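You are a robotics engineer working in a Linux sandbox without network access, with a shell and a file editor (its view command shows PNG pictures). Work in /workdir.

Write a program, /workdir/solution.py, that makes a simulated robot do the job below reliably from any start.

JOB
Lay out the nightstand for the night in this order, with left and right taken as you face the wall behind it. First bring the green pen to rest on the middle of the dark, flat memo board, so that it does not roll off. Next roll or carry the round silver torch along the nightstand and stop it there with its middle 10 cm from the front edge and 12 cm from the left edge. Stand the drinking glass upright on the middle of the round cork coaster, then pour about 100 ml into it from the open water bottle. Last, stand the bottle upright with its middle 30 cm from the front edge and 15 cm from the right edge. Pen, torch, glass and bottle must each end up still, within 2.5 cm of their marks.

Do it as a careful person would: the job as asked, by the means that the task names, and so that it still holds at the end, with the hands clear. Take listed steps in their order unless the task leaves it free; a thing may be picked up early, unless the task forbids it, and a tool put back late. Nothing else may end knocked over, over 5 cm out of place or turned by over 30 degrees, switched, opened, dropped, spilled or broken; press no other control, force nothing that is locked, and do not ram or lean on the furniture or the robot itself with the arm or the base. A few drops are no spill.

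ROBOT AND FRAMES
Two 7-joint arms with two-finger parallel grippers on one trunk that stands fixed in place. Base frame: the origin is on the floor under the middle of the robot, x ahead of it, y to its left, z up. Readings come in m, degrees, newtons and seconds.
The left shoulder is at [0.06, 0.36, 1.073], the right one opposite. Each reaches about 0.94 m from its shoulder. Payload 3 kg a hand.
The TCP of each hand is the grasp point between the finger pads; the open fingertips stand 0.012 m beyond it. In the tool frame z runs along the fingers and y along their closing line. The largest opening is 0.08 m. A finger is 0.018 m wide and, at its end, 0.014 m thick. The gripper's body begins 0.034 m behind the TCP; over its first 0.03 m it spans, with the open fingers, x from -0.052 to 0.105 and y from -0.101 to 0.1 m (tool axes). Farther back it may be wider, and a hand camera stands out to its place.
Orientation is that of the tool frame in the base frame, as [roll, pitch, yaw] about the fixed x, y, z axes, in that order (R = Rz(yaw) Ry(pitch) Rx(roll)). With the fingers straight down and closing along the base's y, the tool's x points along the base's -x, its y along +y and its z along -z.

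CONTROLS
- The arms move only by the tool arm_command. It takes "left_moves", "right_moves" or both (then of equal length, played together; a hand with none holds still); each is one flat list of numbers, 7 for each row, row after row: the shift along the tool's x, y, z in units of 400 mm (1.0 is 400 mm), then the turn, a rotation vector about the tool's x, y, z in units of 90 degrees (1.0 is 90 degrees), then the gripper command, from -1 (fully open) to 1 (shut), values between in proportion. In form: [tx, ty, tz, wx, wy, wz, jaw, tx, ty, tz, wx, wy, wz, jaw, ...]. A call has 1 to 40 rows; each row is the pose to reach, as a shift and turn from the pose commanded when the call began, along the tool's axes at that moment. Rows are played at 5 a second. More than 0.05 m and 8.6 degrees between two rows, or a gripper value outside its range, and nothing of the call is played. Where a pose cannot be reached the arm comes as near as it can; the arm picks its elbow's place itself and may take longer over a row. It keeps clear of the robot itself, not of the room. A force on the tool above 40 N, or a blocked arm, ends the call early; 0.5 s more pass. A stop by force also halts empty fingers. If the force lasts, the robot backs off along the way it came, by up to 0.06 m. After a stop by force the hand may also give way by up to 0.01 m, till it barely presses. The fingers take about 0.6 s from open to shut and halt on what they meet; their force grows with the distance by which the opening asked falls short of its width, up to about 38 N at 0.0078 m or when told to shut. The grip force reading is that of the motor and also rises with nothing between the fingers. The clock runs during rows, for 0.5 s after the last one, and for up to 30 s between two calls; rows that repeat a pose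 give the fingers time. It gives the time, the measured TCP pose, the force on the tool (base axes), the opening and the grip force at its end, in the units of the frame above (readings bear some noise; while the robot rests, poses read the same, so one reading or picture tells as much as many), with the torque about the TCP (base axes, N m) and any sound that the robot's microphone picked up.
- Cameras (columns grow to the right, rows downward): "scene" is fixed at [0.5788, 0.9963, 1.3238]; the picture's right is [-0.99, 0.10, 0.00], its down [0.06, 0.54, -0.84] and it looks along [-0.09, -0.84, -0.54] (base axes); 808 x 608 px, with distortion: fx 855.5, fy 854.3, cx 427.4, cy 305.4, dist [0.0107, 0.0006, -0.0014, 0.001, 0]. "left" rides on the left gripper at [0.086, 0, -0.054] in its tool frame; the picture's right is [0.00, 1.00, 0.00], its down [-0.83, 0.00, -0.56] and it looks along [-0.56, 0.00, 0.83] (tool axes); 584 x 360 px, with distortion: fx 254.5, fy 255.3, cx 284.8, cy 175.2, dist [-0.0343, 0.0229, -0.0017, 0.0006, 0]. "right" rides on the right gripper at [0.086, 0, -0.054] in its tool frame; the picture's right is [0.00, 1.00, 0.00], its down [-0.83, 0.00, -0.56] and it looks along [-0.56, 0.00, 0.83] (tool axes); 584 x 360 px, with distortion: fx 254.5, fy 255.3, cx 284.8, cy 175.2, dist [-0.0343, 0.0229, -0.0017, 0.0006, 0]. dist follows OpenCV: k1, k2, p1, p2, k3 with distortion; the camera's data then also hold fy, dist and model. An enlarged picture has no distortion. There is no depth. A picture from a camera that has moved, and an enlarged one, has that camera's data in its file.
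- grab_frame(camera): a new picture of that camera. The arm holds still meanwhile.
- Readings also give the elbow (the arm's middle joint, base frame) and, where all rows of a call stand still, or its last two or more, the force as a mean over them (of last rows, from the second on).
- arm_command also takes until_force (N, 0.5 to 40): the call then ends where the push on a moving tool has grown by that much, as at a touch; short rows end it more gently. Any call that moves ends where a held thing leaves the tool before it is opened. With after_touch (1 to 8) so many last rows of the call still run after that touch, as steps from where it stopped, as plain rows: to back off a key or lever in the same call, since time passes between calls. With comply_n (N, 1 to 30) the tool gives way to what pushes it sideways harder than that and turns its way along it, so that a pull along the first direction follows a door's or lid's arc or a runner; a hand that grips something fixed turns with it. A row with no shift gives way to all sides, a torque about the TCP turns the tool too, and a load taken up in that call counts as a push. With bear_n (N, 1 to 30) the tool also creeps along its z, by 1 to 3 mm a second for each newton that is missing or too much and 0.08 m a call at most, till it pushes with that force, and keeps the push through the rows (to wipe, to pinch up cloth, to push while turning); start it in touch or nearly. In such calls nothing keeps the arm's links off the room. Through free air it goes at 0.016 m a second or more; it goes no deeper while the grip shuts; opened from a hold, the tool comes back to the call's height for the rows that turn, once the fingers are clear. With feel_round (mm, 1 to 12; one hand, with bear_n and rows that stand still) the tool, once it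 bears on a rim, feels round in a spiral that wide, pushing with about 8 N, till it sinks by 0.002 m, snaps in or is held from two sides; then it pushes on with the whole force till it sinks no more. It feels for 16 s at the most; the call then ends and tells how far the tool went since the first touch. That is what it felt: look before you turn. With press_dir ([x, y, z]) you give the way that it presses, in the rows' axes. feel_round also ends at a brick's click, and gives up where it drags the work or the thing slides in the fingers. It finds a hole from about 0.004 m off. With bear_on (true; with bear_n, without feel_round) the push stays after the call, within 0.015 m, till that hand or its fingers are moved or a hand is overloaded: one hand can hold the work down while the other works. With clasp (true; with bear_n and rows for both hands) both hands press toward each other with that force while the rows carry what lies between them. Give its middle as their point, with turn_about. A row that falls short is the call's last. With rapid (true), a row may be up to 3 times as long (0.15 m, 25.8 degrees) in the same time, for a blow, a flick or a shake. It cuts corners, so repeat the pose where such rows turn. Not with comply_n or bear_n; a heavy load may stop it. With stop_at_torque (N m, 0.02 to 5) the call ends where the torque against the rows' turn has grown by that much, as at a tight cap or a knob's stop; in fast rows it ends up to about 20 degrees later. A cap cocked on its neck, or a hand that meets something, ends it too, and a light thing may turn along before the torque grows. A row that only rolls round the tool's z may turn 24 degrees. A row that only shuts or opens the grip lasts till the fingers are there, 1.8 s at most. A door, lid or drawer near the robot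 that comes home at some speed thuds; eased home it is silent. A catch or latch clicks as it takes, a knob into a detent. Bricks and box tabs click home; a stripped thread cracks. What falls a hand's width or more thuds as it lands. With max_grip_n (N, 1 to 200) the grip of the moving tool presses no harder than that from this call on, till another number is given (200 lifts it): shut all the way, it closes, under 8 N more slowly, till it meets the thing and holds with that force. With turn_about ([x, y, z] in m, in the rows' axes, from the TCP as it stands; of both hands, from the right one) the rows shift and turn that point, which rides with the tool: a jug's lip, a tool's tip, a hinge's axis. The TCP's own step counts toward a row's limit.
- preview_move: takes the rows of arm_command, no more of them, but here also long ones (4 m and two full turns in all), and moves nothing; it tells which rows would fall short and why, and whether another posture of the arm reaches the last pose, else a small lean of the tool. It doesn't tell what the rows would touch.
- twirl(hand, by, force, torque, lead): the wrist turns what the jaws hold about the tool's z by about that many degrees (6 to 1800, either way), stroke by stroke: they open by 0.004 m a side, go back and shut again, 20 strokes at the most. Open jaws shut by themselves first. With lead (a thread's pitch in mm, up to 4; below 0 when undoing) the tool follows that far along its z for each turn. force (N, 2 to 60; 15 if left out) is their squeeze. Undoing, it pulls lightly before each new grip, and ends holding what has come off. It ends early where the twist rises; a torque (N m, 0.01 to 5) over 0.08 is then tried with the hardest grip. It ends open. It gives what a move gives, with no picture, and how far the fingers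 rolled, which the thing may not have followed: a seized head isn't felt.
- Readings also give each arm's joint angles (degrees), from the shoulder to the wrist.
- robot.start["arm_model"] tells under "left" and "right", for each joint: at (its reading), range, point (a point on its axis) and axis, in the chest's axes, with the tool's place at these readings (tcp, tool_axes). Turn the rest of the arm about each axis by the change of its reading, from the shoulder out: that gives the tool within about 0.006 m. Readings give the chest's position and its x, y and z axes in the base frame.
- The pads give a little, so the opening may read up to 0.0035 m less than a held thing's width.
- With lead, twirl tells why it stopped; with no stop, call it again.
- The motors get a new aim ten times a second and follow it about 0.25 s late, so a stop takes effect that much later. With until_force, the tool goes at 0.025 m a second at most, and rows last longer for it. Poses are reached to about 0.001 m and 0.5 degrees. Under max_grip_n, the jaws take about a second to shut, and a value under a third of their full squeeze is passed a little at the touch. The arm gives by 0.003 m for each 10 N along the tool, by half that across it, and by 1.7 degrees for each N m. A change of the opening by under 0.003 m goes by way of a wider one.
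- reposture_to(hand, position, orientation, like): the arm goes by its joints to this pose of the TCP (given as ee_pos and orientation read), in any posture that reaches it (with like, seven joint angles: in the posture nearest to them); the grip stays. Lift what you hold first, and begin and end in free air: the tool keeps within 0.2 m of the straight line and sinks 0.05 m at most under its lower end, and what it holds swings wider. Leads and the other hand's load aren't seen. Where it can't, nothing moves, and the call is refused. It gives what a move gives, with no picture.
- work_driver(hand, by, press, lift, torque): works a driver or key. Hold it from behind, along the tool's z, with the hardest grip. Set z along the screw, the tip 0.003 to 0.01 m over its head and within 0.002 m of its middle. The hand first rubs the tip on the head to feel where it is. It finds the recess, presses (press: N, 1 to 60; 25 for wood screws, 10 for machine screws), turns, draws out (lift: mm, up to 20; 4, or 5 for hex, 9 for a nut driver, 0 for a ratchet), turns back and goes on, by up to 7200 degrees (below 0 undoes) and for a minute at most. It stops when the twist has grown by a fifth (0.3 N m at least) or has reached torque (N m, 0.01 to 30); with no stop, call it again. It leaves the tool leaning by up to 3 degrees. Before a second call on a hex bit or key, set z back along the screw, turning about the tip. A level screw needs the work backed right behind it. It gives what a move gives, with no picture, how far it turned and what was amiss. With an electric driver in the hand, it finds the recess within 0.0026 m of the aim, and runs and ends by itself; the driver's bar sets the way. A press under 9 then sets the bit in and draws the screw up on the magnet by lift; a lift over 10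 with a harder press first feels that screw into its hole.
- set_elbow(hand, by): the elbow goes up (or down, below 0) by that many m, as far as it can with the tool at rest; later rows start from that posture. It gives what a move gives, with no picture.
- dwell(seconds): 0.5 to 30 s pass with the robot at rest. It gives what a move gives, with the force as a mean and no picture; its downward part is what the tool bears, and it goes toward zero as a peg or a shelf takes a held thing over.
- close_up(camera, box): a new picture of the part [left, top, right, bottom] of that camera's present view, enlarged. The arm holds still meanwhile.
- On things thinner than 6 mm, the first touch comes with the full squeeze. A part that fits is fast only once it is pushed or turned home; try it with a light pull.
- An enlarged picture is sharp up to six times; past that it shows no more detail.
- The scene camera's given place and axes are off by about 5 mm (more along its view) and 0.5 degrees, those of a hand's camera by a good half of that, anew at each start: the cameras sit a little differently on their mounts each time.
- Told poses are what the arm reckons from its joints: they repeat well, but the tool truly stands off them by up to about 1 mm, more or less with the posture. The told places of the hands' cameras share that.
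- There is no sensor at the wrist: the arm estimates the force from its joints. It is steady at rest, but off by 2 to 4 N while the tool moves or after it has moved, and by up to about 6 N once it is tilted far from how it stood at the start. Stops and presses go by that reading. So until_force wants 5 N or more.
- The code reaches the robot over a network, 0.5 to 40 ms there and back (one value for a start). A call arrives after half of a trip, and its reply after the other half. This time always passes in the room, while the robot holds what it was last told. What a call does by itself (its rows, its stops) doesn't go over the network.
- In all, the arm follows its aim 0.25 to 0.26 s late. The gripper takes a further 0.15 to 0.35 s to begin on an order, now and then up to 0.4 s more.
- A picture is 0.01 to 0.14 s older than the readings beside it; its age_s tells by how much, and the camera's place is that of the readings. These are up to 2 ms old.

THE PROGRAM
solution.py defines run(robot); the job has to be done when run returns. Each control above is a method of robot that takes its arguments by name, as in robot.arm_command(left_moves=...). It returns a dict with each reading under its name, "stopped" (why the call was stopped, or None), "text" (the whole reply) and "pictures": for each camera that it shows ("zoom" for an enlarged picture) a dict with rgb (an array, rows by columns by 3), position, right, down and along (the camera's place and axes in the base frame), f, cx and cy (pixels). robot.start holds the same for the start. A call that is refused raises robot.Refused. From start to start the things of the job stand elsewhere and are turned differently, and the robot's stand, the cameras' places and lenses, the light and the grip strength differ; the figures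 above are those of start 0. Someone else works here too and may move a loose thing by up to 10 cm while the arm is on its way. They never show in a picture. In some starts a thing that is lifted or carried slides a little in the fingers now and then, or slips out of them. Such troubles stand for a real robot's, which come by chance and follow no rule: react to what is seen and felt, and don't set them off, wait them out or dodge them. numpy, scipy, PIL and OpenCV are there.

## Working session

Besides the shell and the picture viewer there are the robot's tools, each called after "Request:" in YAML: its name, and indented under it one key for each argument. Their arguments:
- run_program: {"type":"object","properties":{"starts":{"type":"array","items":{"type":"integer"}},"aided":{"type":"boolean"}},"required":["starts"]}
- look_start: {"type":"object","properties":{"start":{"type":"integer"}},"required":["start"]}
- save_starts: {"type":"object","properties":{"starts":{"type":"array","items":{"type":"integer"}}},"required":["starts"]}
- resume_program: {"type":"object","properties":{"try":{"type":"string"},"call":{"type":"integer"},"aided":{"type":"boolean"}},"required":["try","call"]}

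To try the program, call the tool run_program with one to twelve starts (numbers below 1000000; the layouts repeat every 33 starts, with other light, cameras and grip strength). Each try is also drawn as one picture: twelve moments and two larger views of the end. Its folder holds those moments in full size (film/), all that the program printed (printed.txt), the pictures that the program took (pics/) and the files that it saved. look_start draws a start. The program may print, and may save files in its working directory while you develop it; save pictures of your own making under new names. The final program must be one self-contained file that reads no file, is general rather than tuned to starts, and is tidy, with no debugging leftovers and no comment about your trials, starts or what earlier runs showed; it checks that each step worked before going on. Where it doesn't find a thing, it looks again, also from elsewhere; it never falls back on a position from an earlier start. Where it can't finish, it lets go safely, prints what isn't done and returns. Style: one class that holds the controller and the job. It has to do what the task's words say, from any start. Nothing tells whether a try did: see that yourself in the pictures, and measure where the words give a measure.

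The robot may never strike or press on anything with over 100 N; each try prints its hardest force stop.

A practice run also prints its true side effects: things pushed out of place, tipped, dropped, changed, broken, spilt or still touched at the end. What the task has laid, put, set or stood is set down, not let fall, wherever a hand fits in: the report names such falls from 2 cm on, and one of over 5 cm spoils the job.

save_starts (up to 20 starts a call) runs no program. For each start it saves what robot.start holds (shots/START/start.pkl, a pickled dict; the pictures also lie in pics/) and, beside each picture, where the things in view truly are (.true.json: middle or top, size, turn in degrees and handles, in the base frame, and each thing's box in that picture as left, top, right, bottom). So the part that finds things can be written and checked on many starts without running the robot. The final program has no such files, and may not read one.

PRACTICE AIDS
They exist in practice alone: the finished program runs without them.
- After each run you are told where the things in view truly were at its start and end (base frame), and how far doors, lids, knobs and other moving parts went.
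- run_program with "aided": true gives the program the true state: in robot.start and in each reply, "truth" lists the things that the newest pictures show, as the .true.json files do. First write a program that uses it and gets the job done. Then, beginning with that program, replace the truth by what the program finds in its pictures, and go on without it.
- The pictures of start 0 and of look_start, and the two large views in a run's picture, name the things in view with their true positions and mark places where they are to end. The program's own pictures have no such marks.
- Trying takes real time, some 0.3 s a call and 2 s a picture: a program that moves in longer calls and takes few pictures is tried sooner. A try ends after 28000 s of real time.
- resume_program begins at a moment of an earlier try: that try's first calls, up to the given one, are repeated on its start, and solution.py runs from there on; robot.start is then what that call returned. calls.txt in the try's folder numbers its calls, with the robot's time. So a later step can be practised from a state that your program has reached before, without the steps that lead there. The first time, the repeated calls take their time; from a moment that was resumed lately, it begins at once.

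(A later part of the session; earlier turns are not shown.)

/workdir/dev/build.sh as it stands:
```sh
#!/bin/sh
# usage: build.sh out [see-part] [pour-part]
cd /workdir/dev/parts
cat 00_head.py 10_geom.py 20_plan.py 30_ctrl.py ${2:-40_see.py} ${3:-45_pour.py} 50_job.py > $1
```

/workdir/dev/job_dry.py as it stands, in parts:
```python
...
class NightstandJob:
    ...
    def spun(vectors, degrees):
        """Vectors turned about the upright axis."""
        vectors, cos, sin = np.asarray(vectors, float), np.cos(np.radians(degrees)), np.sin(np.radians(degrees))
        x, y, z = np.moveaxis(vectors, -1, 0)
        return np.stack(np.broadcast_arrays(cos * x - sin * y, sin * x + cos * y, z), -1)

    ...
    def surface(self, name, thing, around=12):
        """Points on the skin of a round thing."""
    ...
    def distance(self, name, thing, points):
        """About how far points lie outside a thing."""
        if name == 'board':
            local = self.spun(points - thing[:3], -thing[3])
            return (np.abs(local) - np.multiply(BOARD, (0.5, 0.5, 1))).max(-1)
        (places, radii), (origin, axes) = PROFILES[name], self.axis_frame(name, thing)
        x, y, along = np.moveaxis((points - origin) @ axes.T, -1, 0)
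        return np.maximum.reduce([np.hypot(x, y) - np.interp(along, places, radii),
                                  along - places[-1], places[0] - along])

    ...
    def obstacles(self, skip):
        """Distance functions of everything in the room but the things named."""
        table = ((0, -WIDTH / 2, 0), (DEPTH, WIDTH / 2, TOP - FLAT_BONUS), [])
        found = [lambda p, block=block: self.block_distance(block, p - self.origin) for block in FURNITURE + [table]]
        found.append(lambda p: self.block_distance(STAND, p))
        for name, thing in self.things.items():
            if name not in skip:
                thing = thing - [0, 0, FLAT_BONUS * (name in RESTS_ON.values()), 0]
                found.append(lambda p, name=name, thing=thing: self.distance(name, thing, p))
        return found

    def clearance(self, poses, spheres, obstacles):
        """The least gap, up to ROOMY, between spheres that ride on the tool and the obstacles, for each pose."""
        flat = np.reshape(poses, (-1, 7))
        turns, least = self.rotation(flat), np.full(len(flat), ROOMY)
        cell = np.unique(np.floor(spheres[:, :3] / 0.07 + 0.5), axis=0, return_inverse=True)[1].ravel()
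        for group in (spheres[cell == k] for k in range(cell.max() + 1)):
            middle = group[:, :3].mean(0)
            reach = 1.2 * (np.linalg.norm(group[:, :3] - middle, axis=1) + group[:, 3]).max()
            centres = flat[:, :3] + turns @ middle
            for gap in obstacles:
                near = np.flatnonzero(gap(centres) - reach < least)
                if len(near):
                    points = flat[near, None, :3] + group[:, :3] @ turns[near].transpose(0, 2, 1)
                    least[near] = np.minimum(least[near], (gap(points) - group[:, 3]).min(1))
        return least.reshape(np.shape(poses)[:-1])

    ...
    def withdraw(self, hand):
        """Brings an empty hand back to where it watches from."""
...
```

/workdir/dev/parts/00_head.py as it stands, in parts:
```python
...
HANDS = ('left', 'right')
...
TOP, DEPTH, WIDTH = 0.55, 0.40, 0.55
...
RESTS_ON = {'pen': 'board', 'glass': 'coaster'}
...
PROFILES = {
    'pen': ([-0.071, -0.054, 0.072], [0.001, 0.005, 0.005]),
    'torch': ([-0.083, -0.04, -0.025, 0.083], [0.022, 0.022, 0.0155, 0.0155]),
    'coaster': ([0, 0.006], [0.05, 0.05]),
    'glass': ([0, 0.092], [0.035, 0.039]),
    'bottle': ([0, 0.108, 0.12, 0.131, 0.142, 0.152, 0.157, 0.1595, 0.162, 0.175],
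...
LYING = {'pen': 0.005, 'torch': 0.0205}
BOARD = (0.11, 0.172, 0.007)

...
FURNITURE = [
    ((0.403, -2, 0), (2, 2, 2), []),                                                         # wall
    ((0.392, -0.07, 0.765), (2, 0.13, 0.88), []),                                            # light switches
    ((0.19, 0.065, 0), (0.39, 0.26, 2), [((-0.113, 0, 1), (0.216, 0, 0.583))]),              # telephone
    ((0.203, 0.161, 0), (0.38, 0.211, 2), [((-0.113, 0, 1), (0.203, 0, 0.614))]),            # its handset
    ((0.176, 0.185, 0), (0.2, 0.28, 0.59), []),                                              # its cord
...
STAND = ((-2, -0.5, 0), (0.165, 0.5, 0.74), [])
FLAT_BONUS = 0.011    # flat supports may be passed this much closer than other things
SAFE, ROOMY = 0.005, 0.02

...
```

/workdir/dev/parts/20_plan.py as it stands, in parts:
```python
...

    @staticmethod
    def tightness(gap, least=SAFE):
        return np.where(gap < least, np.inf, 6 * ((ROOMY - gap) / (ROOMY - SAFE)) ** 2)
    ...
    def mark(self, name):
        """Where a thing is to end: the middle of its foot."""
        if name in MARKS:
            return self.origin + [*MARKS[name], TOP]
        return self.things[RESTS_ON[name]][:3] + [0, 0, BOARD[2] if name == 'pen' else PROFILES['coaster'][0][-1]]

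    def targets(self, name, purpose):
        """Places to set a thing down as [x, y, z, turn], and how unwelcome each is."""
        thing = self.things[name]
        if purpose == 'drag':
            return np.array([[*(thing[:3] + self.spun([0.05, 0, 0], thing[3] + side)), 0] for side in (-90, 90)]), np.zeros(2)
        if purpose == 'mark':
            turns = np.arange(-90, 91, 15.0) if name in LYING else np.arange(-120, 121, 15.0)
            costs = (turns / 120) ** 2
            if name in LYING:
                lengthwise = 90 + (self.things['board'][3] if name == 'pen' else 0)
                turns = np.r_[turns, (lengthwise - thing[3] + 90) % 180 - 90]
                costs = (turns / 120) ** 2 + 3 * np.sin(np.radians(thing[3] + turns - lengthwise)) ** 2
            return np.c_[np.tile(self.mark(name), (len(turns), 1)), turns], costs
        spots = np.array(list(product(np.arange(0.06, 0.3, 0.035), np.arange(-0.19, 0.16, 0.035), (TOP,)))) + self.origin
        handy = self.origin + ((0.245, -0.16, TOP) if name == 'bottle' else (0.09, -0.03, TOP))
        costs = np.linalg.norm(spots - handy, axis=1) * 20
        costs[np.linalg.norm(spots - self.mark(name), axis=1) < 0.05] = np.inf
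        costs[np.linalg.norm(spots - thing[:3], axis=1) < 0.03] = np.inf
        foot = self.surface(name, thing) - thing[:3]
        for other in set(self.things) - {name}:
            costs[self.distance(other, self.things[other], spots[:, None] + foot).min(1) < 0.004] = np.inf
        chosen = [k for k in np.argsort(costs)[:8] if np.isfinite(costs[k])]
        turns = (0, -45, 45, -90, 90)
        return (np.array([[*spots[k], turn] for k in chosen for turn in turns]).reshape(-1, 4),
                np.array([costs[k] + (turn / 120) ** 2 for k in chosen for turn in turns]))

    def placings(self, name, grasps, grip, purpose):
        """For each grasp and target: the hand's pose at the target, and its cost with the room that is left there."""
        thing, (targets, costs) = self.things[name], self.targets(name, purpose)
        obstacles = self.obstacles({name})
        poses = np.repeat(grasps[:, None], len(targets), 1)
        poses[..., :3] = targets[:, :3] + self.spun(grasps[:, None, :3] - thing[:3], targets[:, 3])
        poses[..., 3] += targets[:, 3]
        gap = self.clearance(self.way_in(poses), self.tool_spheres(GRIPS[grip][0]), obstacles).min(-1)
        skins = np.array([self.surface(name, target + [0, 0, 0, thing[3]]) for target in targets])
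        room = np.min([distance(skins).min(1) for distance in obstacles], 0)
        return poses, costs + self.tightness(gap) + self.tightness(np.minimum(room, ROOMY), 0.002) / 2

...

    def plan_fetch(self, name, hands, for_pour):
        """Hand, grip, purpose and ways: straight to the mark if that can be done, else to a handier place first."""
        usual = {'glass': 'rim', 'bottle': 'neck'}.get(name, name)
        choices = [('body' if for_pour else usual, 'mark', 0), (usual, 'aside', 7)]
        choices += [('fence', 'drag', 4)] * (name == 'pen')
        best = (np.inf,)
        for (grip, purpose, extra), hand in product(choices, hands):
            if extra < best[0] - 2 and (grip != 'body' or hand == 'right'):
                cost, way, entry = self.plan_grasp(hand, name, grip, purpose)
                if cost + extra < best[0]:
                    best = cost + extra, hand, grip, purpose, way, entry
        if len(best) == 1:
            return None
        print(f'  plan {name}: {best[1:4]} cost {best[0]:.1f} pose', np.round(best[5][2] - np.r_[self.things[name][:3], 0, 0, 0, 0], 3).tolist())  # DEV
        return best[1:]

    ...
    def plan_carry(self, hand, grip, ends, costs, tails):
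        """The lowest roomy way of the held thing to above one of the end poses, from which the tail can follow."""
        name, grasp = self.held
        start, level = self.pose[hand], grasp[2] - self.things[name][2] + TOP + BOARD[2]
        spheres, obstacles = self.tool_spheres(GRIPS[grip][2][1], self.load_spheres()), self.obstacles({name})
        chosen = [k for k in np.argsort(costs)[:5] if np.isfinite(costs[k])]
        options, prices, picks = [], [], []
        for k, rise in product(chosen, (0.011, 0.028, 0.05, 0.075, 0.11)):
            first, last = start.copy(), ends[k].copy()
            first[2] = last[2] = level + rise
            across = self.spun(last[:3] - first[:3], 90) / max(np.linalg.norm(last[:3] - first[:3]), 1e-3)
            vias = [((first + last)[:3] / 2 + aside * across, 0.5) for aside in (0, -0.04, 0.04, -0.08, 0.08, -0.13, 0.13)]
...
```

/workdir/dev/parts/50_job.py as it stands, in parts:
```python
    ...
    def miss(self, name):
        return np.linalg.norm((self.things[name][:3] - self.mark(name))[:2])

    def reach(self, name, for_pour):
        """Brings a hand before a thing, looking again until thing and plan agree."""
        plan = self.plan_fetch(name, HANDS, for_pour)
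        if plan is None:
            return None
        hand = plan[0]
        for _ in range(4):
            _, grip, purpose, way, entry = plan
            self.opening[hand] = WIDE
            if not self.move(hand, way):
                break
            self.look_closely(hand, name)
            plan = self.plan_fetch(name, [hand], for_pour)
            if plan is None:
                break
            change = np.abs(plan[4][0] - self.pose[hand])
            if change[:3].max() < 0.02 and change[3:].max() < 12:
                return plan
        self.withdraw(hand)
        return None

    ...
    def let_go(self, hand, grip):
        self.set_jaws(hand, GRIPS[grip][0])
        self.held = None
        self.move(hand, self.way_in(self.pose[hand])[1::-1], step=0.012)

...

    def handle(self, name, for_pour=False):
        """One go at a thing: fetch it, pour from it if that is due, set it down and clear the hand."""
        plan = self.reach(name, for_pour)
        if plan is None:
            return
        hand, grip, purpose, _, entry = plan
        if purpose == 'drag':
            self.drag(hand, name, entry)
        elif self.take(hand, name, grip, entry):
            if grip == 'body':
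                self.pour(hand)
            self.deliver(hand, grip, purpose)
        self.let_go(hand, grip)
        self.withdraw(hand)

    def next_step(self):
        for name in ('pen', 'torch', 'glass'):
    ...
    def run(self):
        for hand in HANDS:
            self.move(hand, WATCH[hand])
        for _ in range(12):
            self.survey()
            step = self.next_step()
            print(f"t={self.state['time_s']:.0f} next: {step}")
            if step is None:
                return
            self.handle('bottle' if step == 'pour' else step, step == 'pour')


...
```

View /workdir/dev/m1.png

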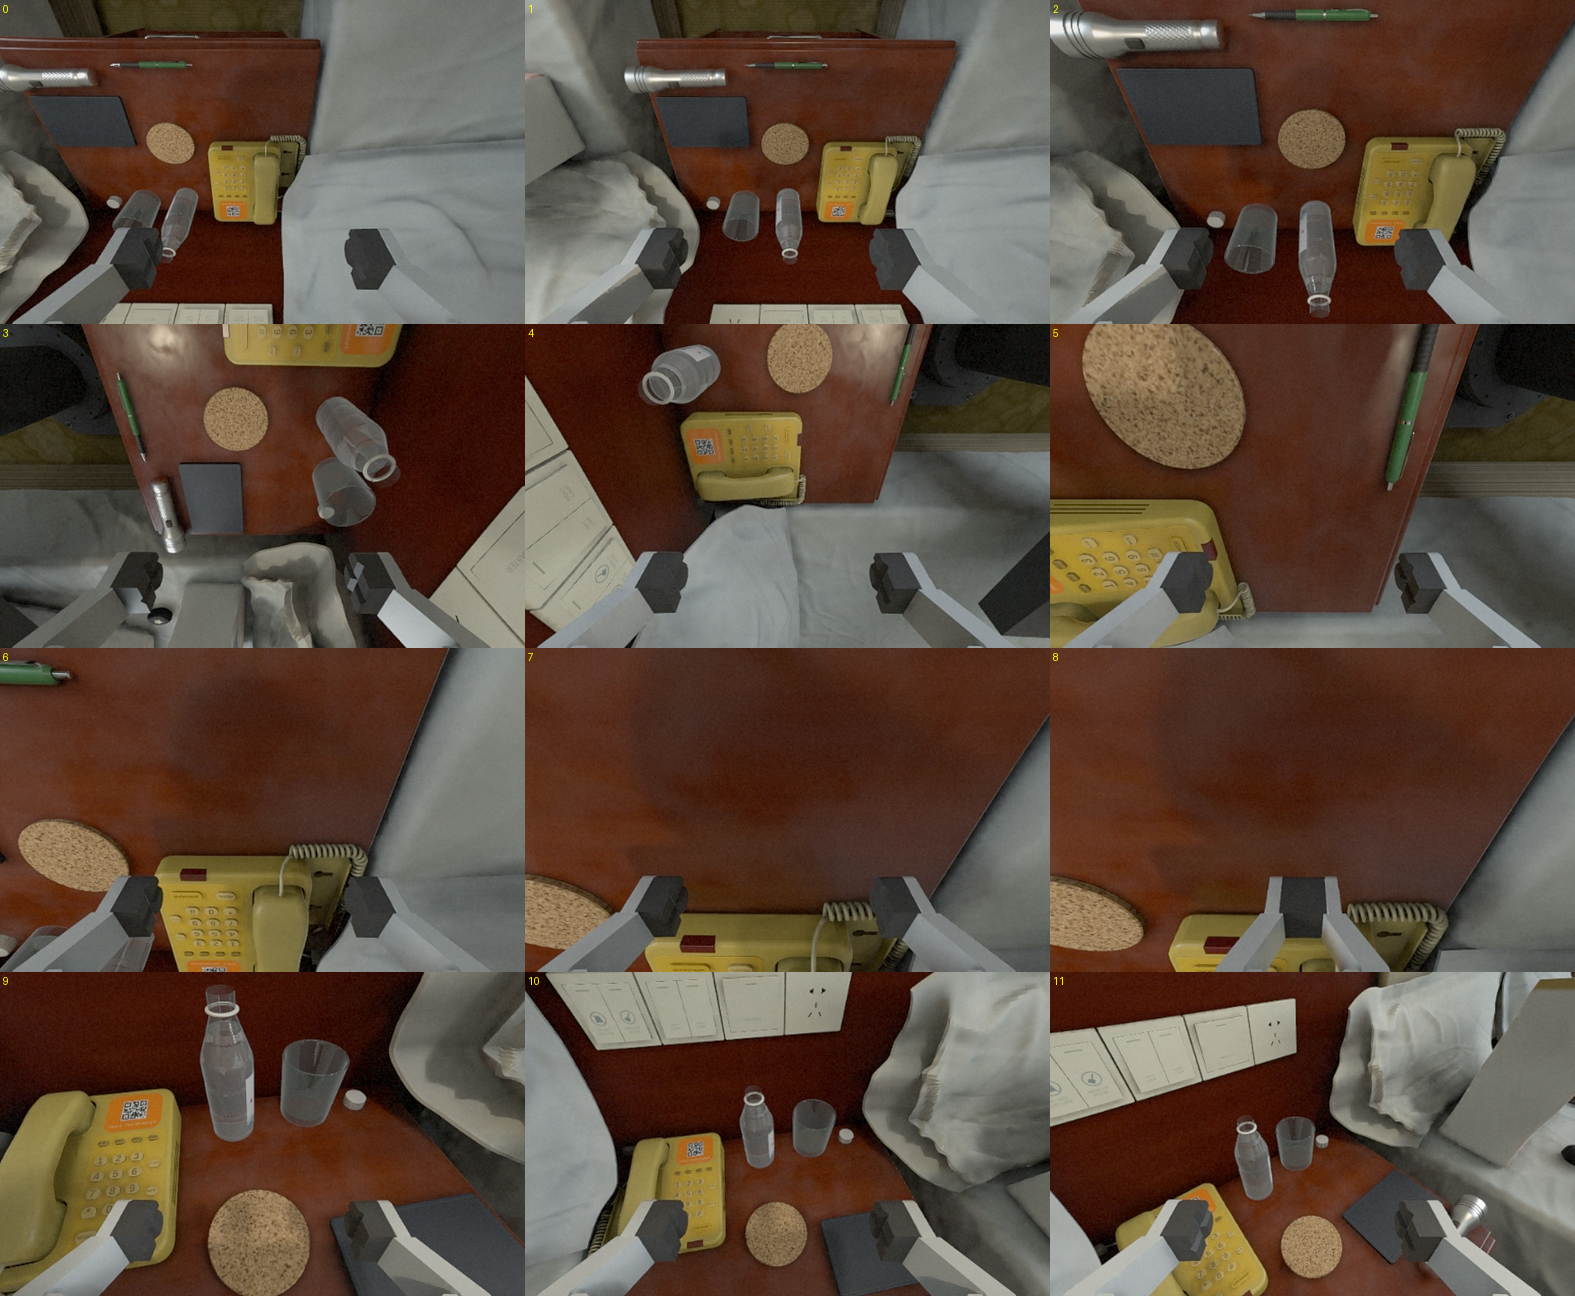

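```bash
cd /workdir/dev/parts; python3 - <<'E'
import re
def sub(f,a,b):
    s=open(f).read(); assert s.count(a)==1,(f,a,s.count(a)); open(f,'w').write(s.replace(a,b))
sub('00_head.py',"FLAT_BONUS = 0.011    # flat supports may be passed this much closer than other things\nSAFE, ROOMY = 0.005, 0.02","SAFE, ROOMY = 0.005, 0.02    # the least gap that a plan may leave, and the gap past which it gains nothing")
sub('00_head.py',"((0.392, -0.07, 0.765), (2, 0.13, 0.88), []),   ","((0.392, -0.16, 0.765), (2, 0.3, 0.88), []),    ")
sub('10_geom.py','''        table = ((0, -WIDTH / 2, 0), (DEPTH, WIDTH / 2, TOP - FLAT_BONUS), [])
        found = [lambda p, block=block: self.block_distance(block, p - self.origin) for block in FURNITURE + [table]]
        found.append(lambda p: self.block_distance(STAND, p))
        for name, thing in self.things.items():
            if name not in skip:
                thing = thing - [0, 0, FLAT_BONUS * (name in RESTS_ON.values()), 0]
                found.append(lambda p, name=name, thing=thing: self.distance(name, thing, p))
        return found
''','''        def flat(gap):
            return np.where(gap < 0.001, gap, gap + ROOMY)    # flat tops may be skimmed

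        found = [lambda p, block=block: self.block_distance(block, p - self.origin) for block in FURNITURE]
        found += [lambda p: self.block_distance(STAND, p), lambda p: flat(p[..., 2] - TOP)]
        for name in set(self.things) - set(skip):
            if name in RESTS_ON.values():
                found.append(lambda p, name=name: flat(np.maximum(self.overhang(name, p) - 0.003, p[..., 2] - self.top(name))))
            else:
                found.append(lambda p, name=name: self.distance(name, self.things[name], p))
        return found
''')
sub('10_geom.py','''        """About how far points lie outside a thing."""
        if name == 'board':
            local = self.spun(points - thing[:3], -thing[3])
            return (np.abs(local) - np.multiply(BOARD, (0.5, 0.5, 1))).max(-1)
''','''        """About how far points lie outside a round thing."""
''')
sub('10_geom.py','''    @staticmethod
    def block_distance(''','''    def overhang(self, name, points):
        """How far points lie beside the board or the coaster, seen from above."""
        local = self.spun(points - self.things[name][:3], -self.things[name][3])[..., :2]
        if name == 'board':
            return (np.abs(local) - np.divide(BOARD, 2)).max(-1)
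        return np.linalg.norm(local, axis=-1) - PROFILES[name][1][0]

    @staticmethod
    def top(name):
        return TOP + THICKNESS[name]

    @staticmethod
    def block_distance(''')
sub('10_geom.py',"gap(centres) - reach < least","gap(centres) - reach < ROOMY")
sub('00_head.py',"BOARD = (0.11, 0.172, 0.007)","BOARD = (0.11, 0.172)\nTHICKNESS = {'board': 0.007, 'coaster': 0.006}")
sub('20_plan.py',"return self.things[RESTS_ON[name]][:3] + [0, 0, BOARD[2] if name == 'pen' else PROFILES['coaster'][0][-1]]","return np.r_[self.things[RESTS_ON[name]][:2], self.top(RESTS_ON[name])]")
sub('20_plan.py',"grasp[2] - self.things[name][2] + TOP + BOARD[2]","grasp[2] - self.things[name][2] + self.top('board')")
sub('20_plan.py','''        handy = self.origin + ((0.245, -0.16, TOP) if name == 'bottle' else (0.09, -0.03, TOP))
''','''        behind = name == 'bottle' and self.miss('glass') < 0.03
        handy = self.origin + ((0.245, -0.16, TOP) if behind else (0.075, -0.045, TOP))
''')
sub('20_plan.py','''        foot = self.surface(name, thing) - thing[:3]
        for other in set(self.things) - {name}:
            costs[self.distance(other, self.things[other], spots[:, None] + foot).min(1) < 0.004] = np.inf
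''','''        skins = spots[:, None] + self.surface(name, thing) - thing[:3] + (0, 0, 0.004)
        costs[np.min([gap(skins).min(1) for gap in self.obstacles({name})], 0) < SAFE] = np.inf
''')
sub('20_plan.py',"self.surface(name, target + [0, 0, 0, thing[3]])","self.surface(name, target + [0, 0, 0.004, thing[3]])")
sub('50_job.py','''    def reach(self, name, for_pour):
        """Brings a hand before a thing, looking again until thing and plan agree."""
        plan = self.plan_fetch(name, HANDS, for_pour)
''','''    def reach(self, name, aim):
        """Brings a hand before a thing, looking again until thing and plan agree."""
        plan = self.plan_fetch(name, HANDS, aim)
''')
sub('50_job.py',"plan = self.plan_fetch(name, [hand], for_pour)","plan = self.plan_fetch(name, [hand], aim)")
sub('50_job.py','''    def handle(self, name, for_pour=False):''','''    def handle(self, name, aim):''')
sub('50_job.py','''        plan = self.reach(name, for_pour)
        if plan is None:
            return
''','''        plan = self.reach(name, aim)
        if plan is None:
            return False
''')
sub('50_job.py','''        self.let_go(hand, grip)
        self.withdraw(hand)
''','''        self.let_go(hand, grip)
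        self.withdraw(hand)
        return True
''')
sub('50_job.py','''            self.handle('bottle' if step == 'pour' else step, step == 'pour')
''','''            name, aim = ('bottle', 'pour') if step == 'pour' else (step, 'mark')
            if not self.handle(name, aim):
                others = [other for other in ('torch', 'glass', 'bottle') if other != name and self.miss(other) > 0.012]
                if not others or not self.handle(min(others, key=lambda other: np.linalg.norm(self.things[other][:2] - self.things[name][:2])), 'aside'):
                    return
''')
sub('20_plan.py','''    def plan_fetch(self, name, hands, for_pour):''','''    def plan_fetch(self, name, hands, aim):''')
sub('20_plan.py','''        choices = [('body' if for_pour else usual, 'mark', 0), (usual, 'aside', 7)]
''','''        choices = [('body' if aim == 'pour' else usual, 'mark', 0)] * (aim != 'aside') + [(usual, 'aside', 7)]
''')
E
cd ..; ./build.sh /workdir/dev/job_dry.py; export OMP_NUM_THREADS=1 OPENBLAS_NUM_THREADS=1
python3 fake.py $(seq 0 16) > d1.txt 2>&1 & python3 fake.py $(seq 17 32) > d2.txt 2>&1; wait
cat > digest.py <<'E'
import sys,re
out='';last=None
for l in sys.stdin:
    l=l.strip()
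    if l.startswith('==='): out='%2s'%l.split()[-1]; last=None
    elif l.startswith('plan'):
        m=re.match(r"plan (\w+): \('(\w+)', '(\w+)', '(\w+)'\) cost ([\d.]+) pose (.*)",l); p=eval(m[6]); last=f" | {m[1][:3]} {m[2][0].upper()} {m[4] if m[4]!='mark' else ''} {m[5]} h{p[3]:.0f} p{p[4]:.0f}"
    elif l.startswith(('grip','home')) and last: out+=last; last=None
    elif l.startswith('carry'):
        m=re.match(r"carry \w+: cost ([\d.]+) rise ([\d.]+)",l); out+=f" c{m[1]}"+(f"^{m[2]}" if m[2]!='0.011' else '')
    elif l.startswith('pour plan'): out+=' P'+re.sub(r'np.int64|[() ]','',l[9:])
    elif l.startswith('END'): print(out,'>',' '.join(l.split()[2:7]))
    elif 'Error' in l or 'File' in l: print(l)
E
cat d1.txt d2.txt | python3 digest.py
```

```text
 0 | pen R  0.2 h90 p0 c3.0 | tor R  1.0 h90 p12 c3.4 | gla L  0.4 h-85 p15 c1.6 | bot R  8.0 h174 p-64 c14.4 P174,50gap0.010ease24 c6.3^0.028 > None sim 113 cpu 6
 1 | pen L  1.5 h-90 p0 c2.9 | tor R  1.0 h90 p12 c2.7 | gla L  0.0 h35 p0 c1.6 | bot R  5.2 h182 p-64 | bot R  5.2 h182 p-64 | bot R  5.2 h182 p-64 | bot R  5.2 h182 p-64 | bot R  5.2 h182 p-64 | bot R  5.9 h182 p-64 > pour sim 204 cpu 34
 2 | pen L drag 5.6 h45 p0 | pen L  2.9 h-90 p-12 c4.8 | tor L  1.0 h-90 p0 c2.3 | gla R  0.0 h-45 p0 c1.6 | bot R  4.3 h174 p-64 c10.4^0.028 P174,50gap0.010ease22 c5.2^0.028 > None sim 128 cpu 7
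 3 | pen L drag 9.6 h45 p0 | pen R  1.5 h90 p0 c3.4 | tor R  1.0 h90 p0 c3.2 | gla R  6.1 h-25 p28 | gla R  6.0 h-25 p28 | gla R  6.0 h-25 p28 | gla R  8.3 h-25 p28 | gla R  6.3 h-25 p28 | gla R  6.3 h-25 p28 | gla R  6.3 h-25 p28 | gla R  6.3 h-25 p28 | gla R  6.3 h-25 p28 > glass sim 214 cpu 25
 4 | pen L  1.5 h-90 p0 c4.7 | tor L  5.4 h-90 p-12 c3.5 | gla L  0.0 h-85 p0 c1.5 | bot L aside 9.6 h-5 p30 c3.8 | bot R  3.6 h150 p-58 c5.4 P186,50gap0.010ease21 c4.4 > None sim 131 cpu 5
 5 | pen L  1.6 h-90 p0 c2.7 | tor L  1.0 h-90 p-12 c2.5 | gla L  0.3 h-95 p15 c1.7 | bot L aside 7.8 h-15 p30 c2.0 | bot R  3.7 h190 p-58 c9.1 P162,0gap0.010ease15 c6.1^0.028 > None sim 138 cpu 5
 6 | pen L  4.1 h-90 p0 c6.1^0.050 | tor R  1.0 h90 p0 c2.8 | gla R  0.2 h45 p15 c1.6 | bot R  4.6 h166 p-58 c12.2^0.075 P162,0gap0.010ease18 c6.0^0.028 > None sim 125 cpu 6
 7 | pen L  2.0 h-90 p-12 c4.3 | tor L  1.0 h-90 p0 c3.4 | bot L aside 9.0 h5 p30 c3.8 | gla L  7.6 h-5 p28 | gla L  1.5 h15 p28 | gla L  1.3 h15 p28 | gla L  2.2 h5 p28 | gla L  1.3 h15 p28 | gla L  1.5 h15 p28 | gla L  1.5 h15 p28 | gla L  1.3 h15 p28 | gla L  2.2 h5 p28 > glass sim 221 cpu 32
 8 | pen L  0.0 h-90 p0 c2.7 | tor R  1.0 h90 p0 c3.9 | bot L aside 8.2 h-5 p30 c3.0 | gla L  5.5 h5 p28 | gla L  5.1 h5 p28 | gla R aside 21.6 h15 p28 | gla R aside 22.5 h15 p28 | bot L aside 7.3 h-75 p0 c1.3 | gla R  4.1 h5 p28 | gla R  4.2 h5 p28 | gla L aside 14.4 h5 p28 | gla L aside 14.3 h5 p28 > glass sim 232 cpu 22
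 9 | pen L  3.5 h-90 p0 c5.8^0.050 | tor L  1.0 h-90 p-12 c2.4 | gla L  0.2 h25 p15 c1.6 | bot L aside 8.5 h-5 p30 c3.0 | bot R  1.3 h150 p-58 c6.5^0.028 P186,50gap0.009ease25 c3.2^0.028 > None sim 141 cpu 6
10 | pen R  4.2 h90 p12 c5.9^0.028 | tor R  1.0 h90 p12 c3.1 | gla R  0.0 h-55 p0 c1.6 | bot R  2.2 h158 p-58 c9.1^0.028 P174,35gap0.010ease25 c3.7^0.028 > None sim 117 cpu 6
11 | pen L  2.7 h-90 p12 c5.0^0.028 | tor L  1.0 h-90 p0 c2.4 | gla R  0.3 h25 p15 c1.7 | bot L aside 9.1 h-5 p30 c3.4 | bot R aside 8.2 h-25 p0 c2.2 | bot R  4.6 h190 p-58 c7.3 P162,35gap0.010ease16 c3.6^0.028 > None sim 156 cpu 7
12 | pen R  0.3 h90 p0 c3.9 | tor R  1.0 h90 p12 c3.6 | gla R  0.0 h-65 p0 c1.5 | bot R  6.3 h174 p-58 c19.7^0.028 P150,65gap0.009ease10 c3.8^0.028 > None sim 116 cpu 7
13 | pen L  0.5 h-90 p0 c2.9 | tor R  1.0 h90 p0 c4.1 | gla R  0.2 h35 p15 c1.7 > pour sim 73 cpu 3
14 | pen L  0.0 h-90 p0 c3.0 | tor L  1.0 h-90 p0 c2.9 | bot L aside 7.9 h5 p30 c2.8 | bot L aside 7.7 h45 p0 c1.7 | gla R aside 13.5 h145 p-40 c11.6 | gla R  0.3 h15 p0 c1.9 | bot R  0.8 h158 p-64 c4.2 P162,35gap0.010ease29 c3.9^0.028 > None sim 183 cpu 12
15 | pen R  3.8 h-90 p-12 c2.0 | tor L  1.0 h-90 p0 c2.0 | gla R  0.0 h-65 p0 c1.6 | bot R  1.7 h174 p-58 c7.5^0.028 P174,50gap0.010ease25 c2.9 > None sim 106 cpu 5
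16 | pen R  0.2 h90 p0 c3.5 | tor L  1.0 h-90 p0 c6.5^0.050 | gla L  0.3 h15 p15 c1.6 | bot L aside 8.5 h-5 p30 c2.9 | bot R  1.3 h150 p-58 c6.1^0.028 P174,50gap0.010ease28 c3.4^0.028 > None sim 145 cpu 5
17 | pen L  0.9 h-90 p12 c3.5 | tor L  1.0 h-90 p-12 c2.3 | gla L  0.0 h85 p0 c1.7 | bot L aside 7.4 h-5 p15 c2.1 | bot R  3.8 h190 p-58 c8.2 P162,35gap0.010ease15 c3.6^0.028 > None sim 137 cpu 5
18 | tor L aside 10.3 h-90 p0 c1.8 | pen L  2.0 h-90 p0 c5.9^0.050 | tor L  1.0 h-90 p0 c2.6 | gla L  0.0 h35 p0 c1.4 > pour sim 90 cpu 5
19 | pen L  2.2 h-90 p0 c7.0^0.050 | tor L  1.0 h-90 p0 c6.5^0.050 | gla L  0.0 h-65 p0 c3.0^0.028 | bot L aside 8.3 h-45 p30 c2.6 | bot R  1.3 h150 p-58 c6.1^0.028 P174,50gap0.010ease29 c3.4^0.028 > None sim 151 cpu 6
20 | pen L  0.2 h-90 p0 c5.9^0.050 | tor L  1.0 h-90 p0 c3.7 | gla L  2.6 h-35 p28 c5.0 | bot R  3.6 h166 p-58 c11.1^0.075 P162,0gap0.010ease30 c6.0^0.028 > None sim 129 cpu 6
21 | tor L aside 7.3 h-90 p0 c2.1 | tor L aside 7.7 h-90 p0 c1.7 | tor L aside 7.3 h-90 p0 c1.3 | tor L aside 7.7 h-90 p0 c1.7 | tor L aside 7.3 h-90 p0 c1.3 | tor L aside 7.7 h-90 p0 c1.7 | tor L aside 7.3 h-90 p0 c1.3 | tor L aside 7.7 h-90 p0 c1.7 | tor L aside 7.3 h-90 p0 c1.3 | tor R aside 7.7 h90 p0 c1.7 | tor L aside 7.3 h-90 p0 c1.3 | tor R aside 7.7 h90 p0 c1.7 > pen sim 245 cpu 18
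22 | tor L aside 7.3 h-90 p0 c1.6 | tor R aside 7.7 h90 p0 c1.7 | tor L aside 7.3 h-90 p0 c1.3 | tor R aside 7.7 h90 p0 c1.7 | tor L aside 7.3 h-90 p0 c1.3 | tor R aside 7.7 h90 p0 c1.7 | tor L aside 7.3 h-90 p0 c1.3 | tor R aside 7.7 h90 p0 c1.7 | tor L aside 7.3 h-90 p0 c1.3 | tor R aside 7.7 h90 p0 c1.7 | tor L aside 7.3 h-90 p0 c1.3 | tor R aside 7.7 h90 p0 c1.7 > pen sim 239 cpu 17
23 | tor L aside 10.0 h-90 p0 c1.8 | pen R  0.1 h90 p0 c5.1^0.050 | tor R  0.9 h45 p12 c2.8 | gla R  0.2 h-45 p15 c1.7 | bot R  3.7 h166 p-58 c11.1^0.075 P162,0gap0.010ease24 c6.1^0.028 > None sim 142 cpu 8
24 | bot R aside 8.0 h-5 p30 c2.9 | bot R aside 7.7 h45 p0 c1.7 | bot L aside 7.4 h-85 p0 c1.4 | bot R aside 7.7 h-35 p0 c1.7 | bot L aside 7.4 h-85 p0 c1.4 | bot L aside 7.7 h5 p0 c1.7 | bot L aside 7.4 h-85 p0 c1.4 | bot L aside 7.7 h5 p0 c1.7 | bot L aside 7.4 h-85 p0 c1.4 | bot L aside 7.7 h5 p0 c1.7 | bot L aside 7.4 h-85 p0 c1.4 | bot L aside 7.7 h-75 p0 c1.7 > pen sim 245 cpu 19
25 | pen L  0.0 h-90 p0 c2.8 | tor R  1.0 h90 p-12 c3.0 | gla L  0.9 h-25 p28 c4.7 > pour sim 76 cpu 4
26 | pen L drag 11.8 h-135 p-12 | pen L  5.4 h-90 p0 c7.3^0.050 | tor L  1.0 h-90 p-12 c2.1 | gla L  0.2 h-75 p15 c2.4 | bot R  3.4 h158 p-58 c9.5^0.028 P174,35gap0.010ease22 c3.8^0.028 > None sim 139 cpu 6
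27 | pen R  4.3 h90 p0 c4.0 | tor R  1.0 h90 p0 c3.4 | gla R  3.4 h25 p28 | gla R  3.4 h25 p28 | gla R  3.4 h25 p28 | gla R  3.4 h25 p28 | gla R  3.4 h25 p28 | gla R  3.4 h25 p28 | gla R  3.4 h25 p28 | gla R  3.4 h25 p28 | gla R  3.4 h25 p28 | gla R  3.4 h25 p28 > glass sim 216 cpu 25
28 | pen L  0.6 h-90 p12 c2.2 | tor R  1.0 h90 p12 c3.2 | bot R aside 7.9 h-5 p30 c2.7 | gla L  7.0 h5 p28 | gla L  7.0 h5 p28 | gla L  7.0 h5 p28 | gla L  7.0 h5 p28 | gla L  7.0 h5 p28 | gla L  7.0 h5 p28 | gla L  7.0 h5 p28 | gla L  7.0 h5 p28 | gla L  7.0 h5 p28 > glass sim 220 cpu 29
29 | pen R  5.2 h90 p0 c4.2 | tor L  1.0 h-90 p0 c2.1 | gla R  0.9 h35 p28 c1.7 | bot R  3.7 h166 p-58 c11.1^0.075 P162,0gap0.010ease29 c6.1^0.028 > None sim 117 cpu 6
30 | pen R  2.0 h90 p0 c4.1^0.028 | tor R  1.0 h90 p12 c2.9 | gla R  0.0 h-65 p0 c1.7 | bot R  6.2 h150 p-58 c8.0^0.028 P162,50gap0.010ease22 c3.6^0.028 > None sim 116 cpu 5
31 | tor L aside 7.3 h-90 p0 c1.5 | tor R aside 7.7 h90 p0 c1.7 | tor L aside 7.3 h90 p0 c1.3 | tor R aside 7.7 h90 p0 c1.7 | tor R aside 7.3 h90 p0 c1.3 | tor R aside 7.7 h90 p0 c1.7 | tor R aside 7.3 h90 p0 c1.3 | tor R aside 7.7 h90 p0 c1.7 | tor R aside 7.3 h90 p0 c1.3 | tor R aside 7.7 h90 p0 c1.7 | tor R aside 7.3 h90 p0 c1.3 | tor R aside 7.7 h90 p0 c1.7 > pen sim 244 cpu 15
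32 | tor L aside 10.1 h-90 p0 c1.5 | pen R  1.9 h90 p0 c6.1^0.028 | tor R  1.0 h90 p12 c2.8 | gla L  0.3 h75 p-15 c1.9 | bot R  6.2 h158 p-58 c10.0^0.028 P162,50gap0.010ease19 c3.6^0.028 > None sim 141 cpu 5
```

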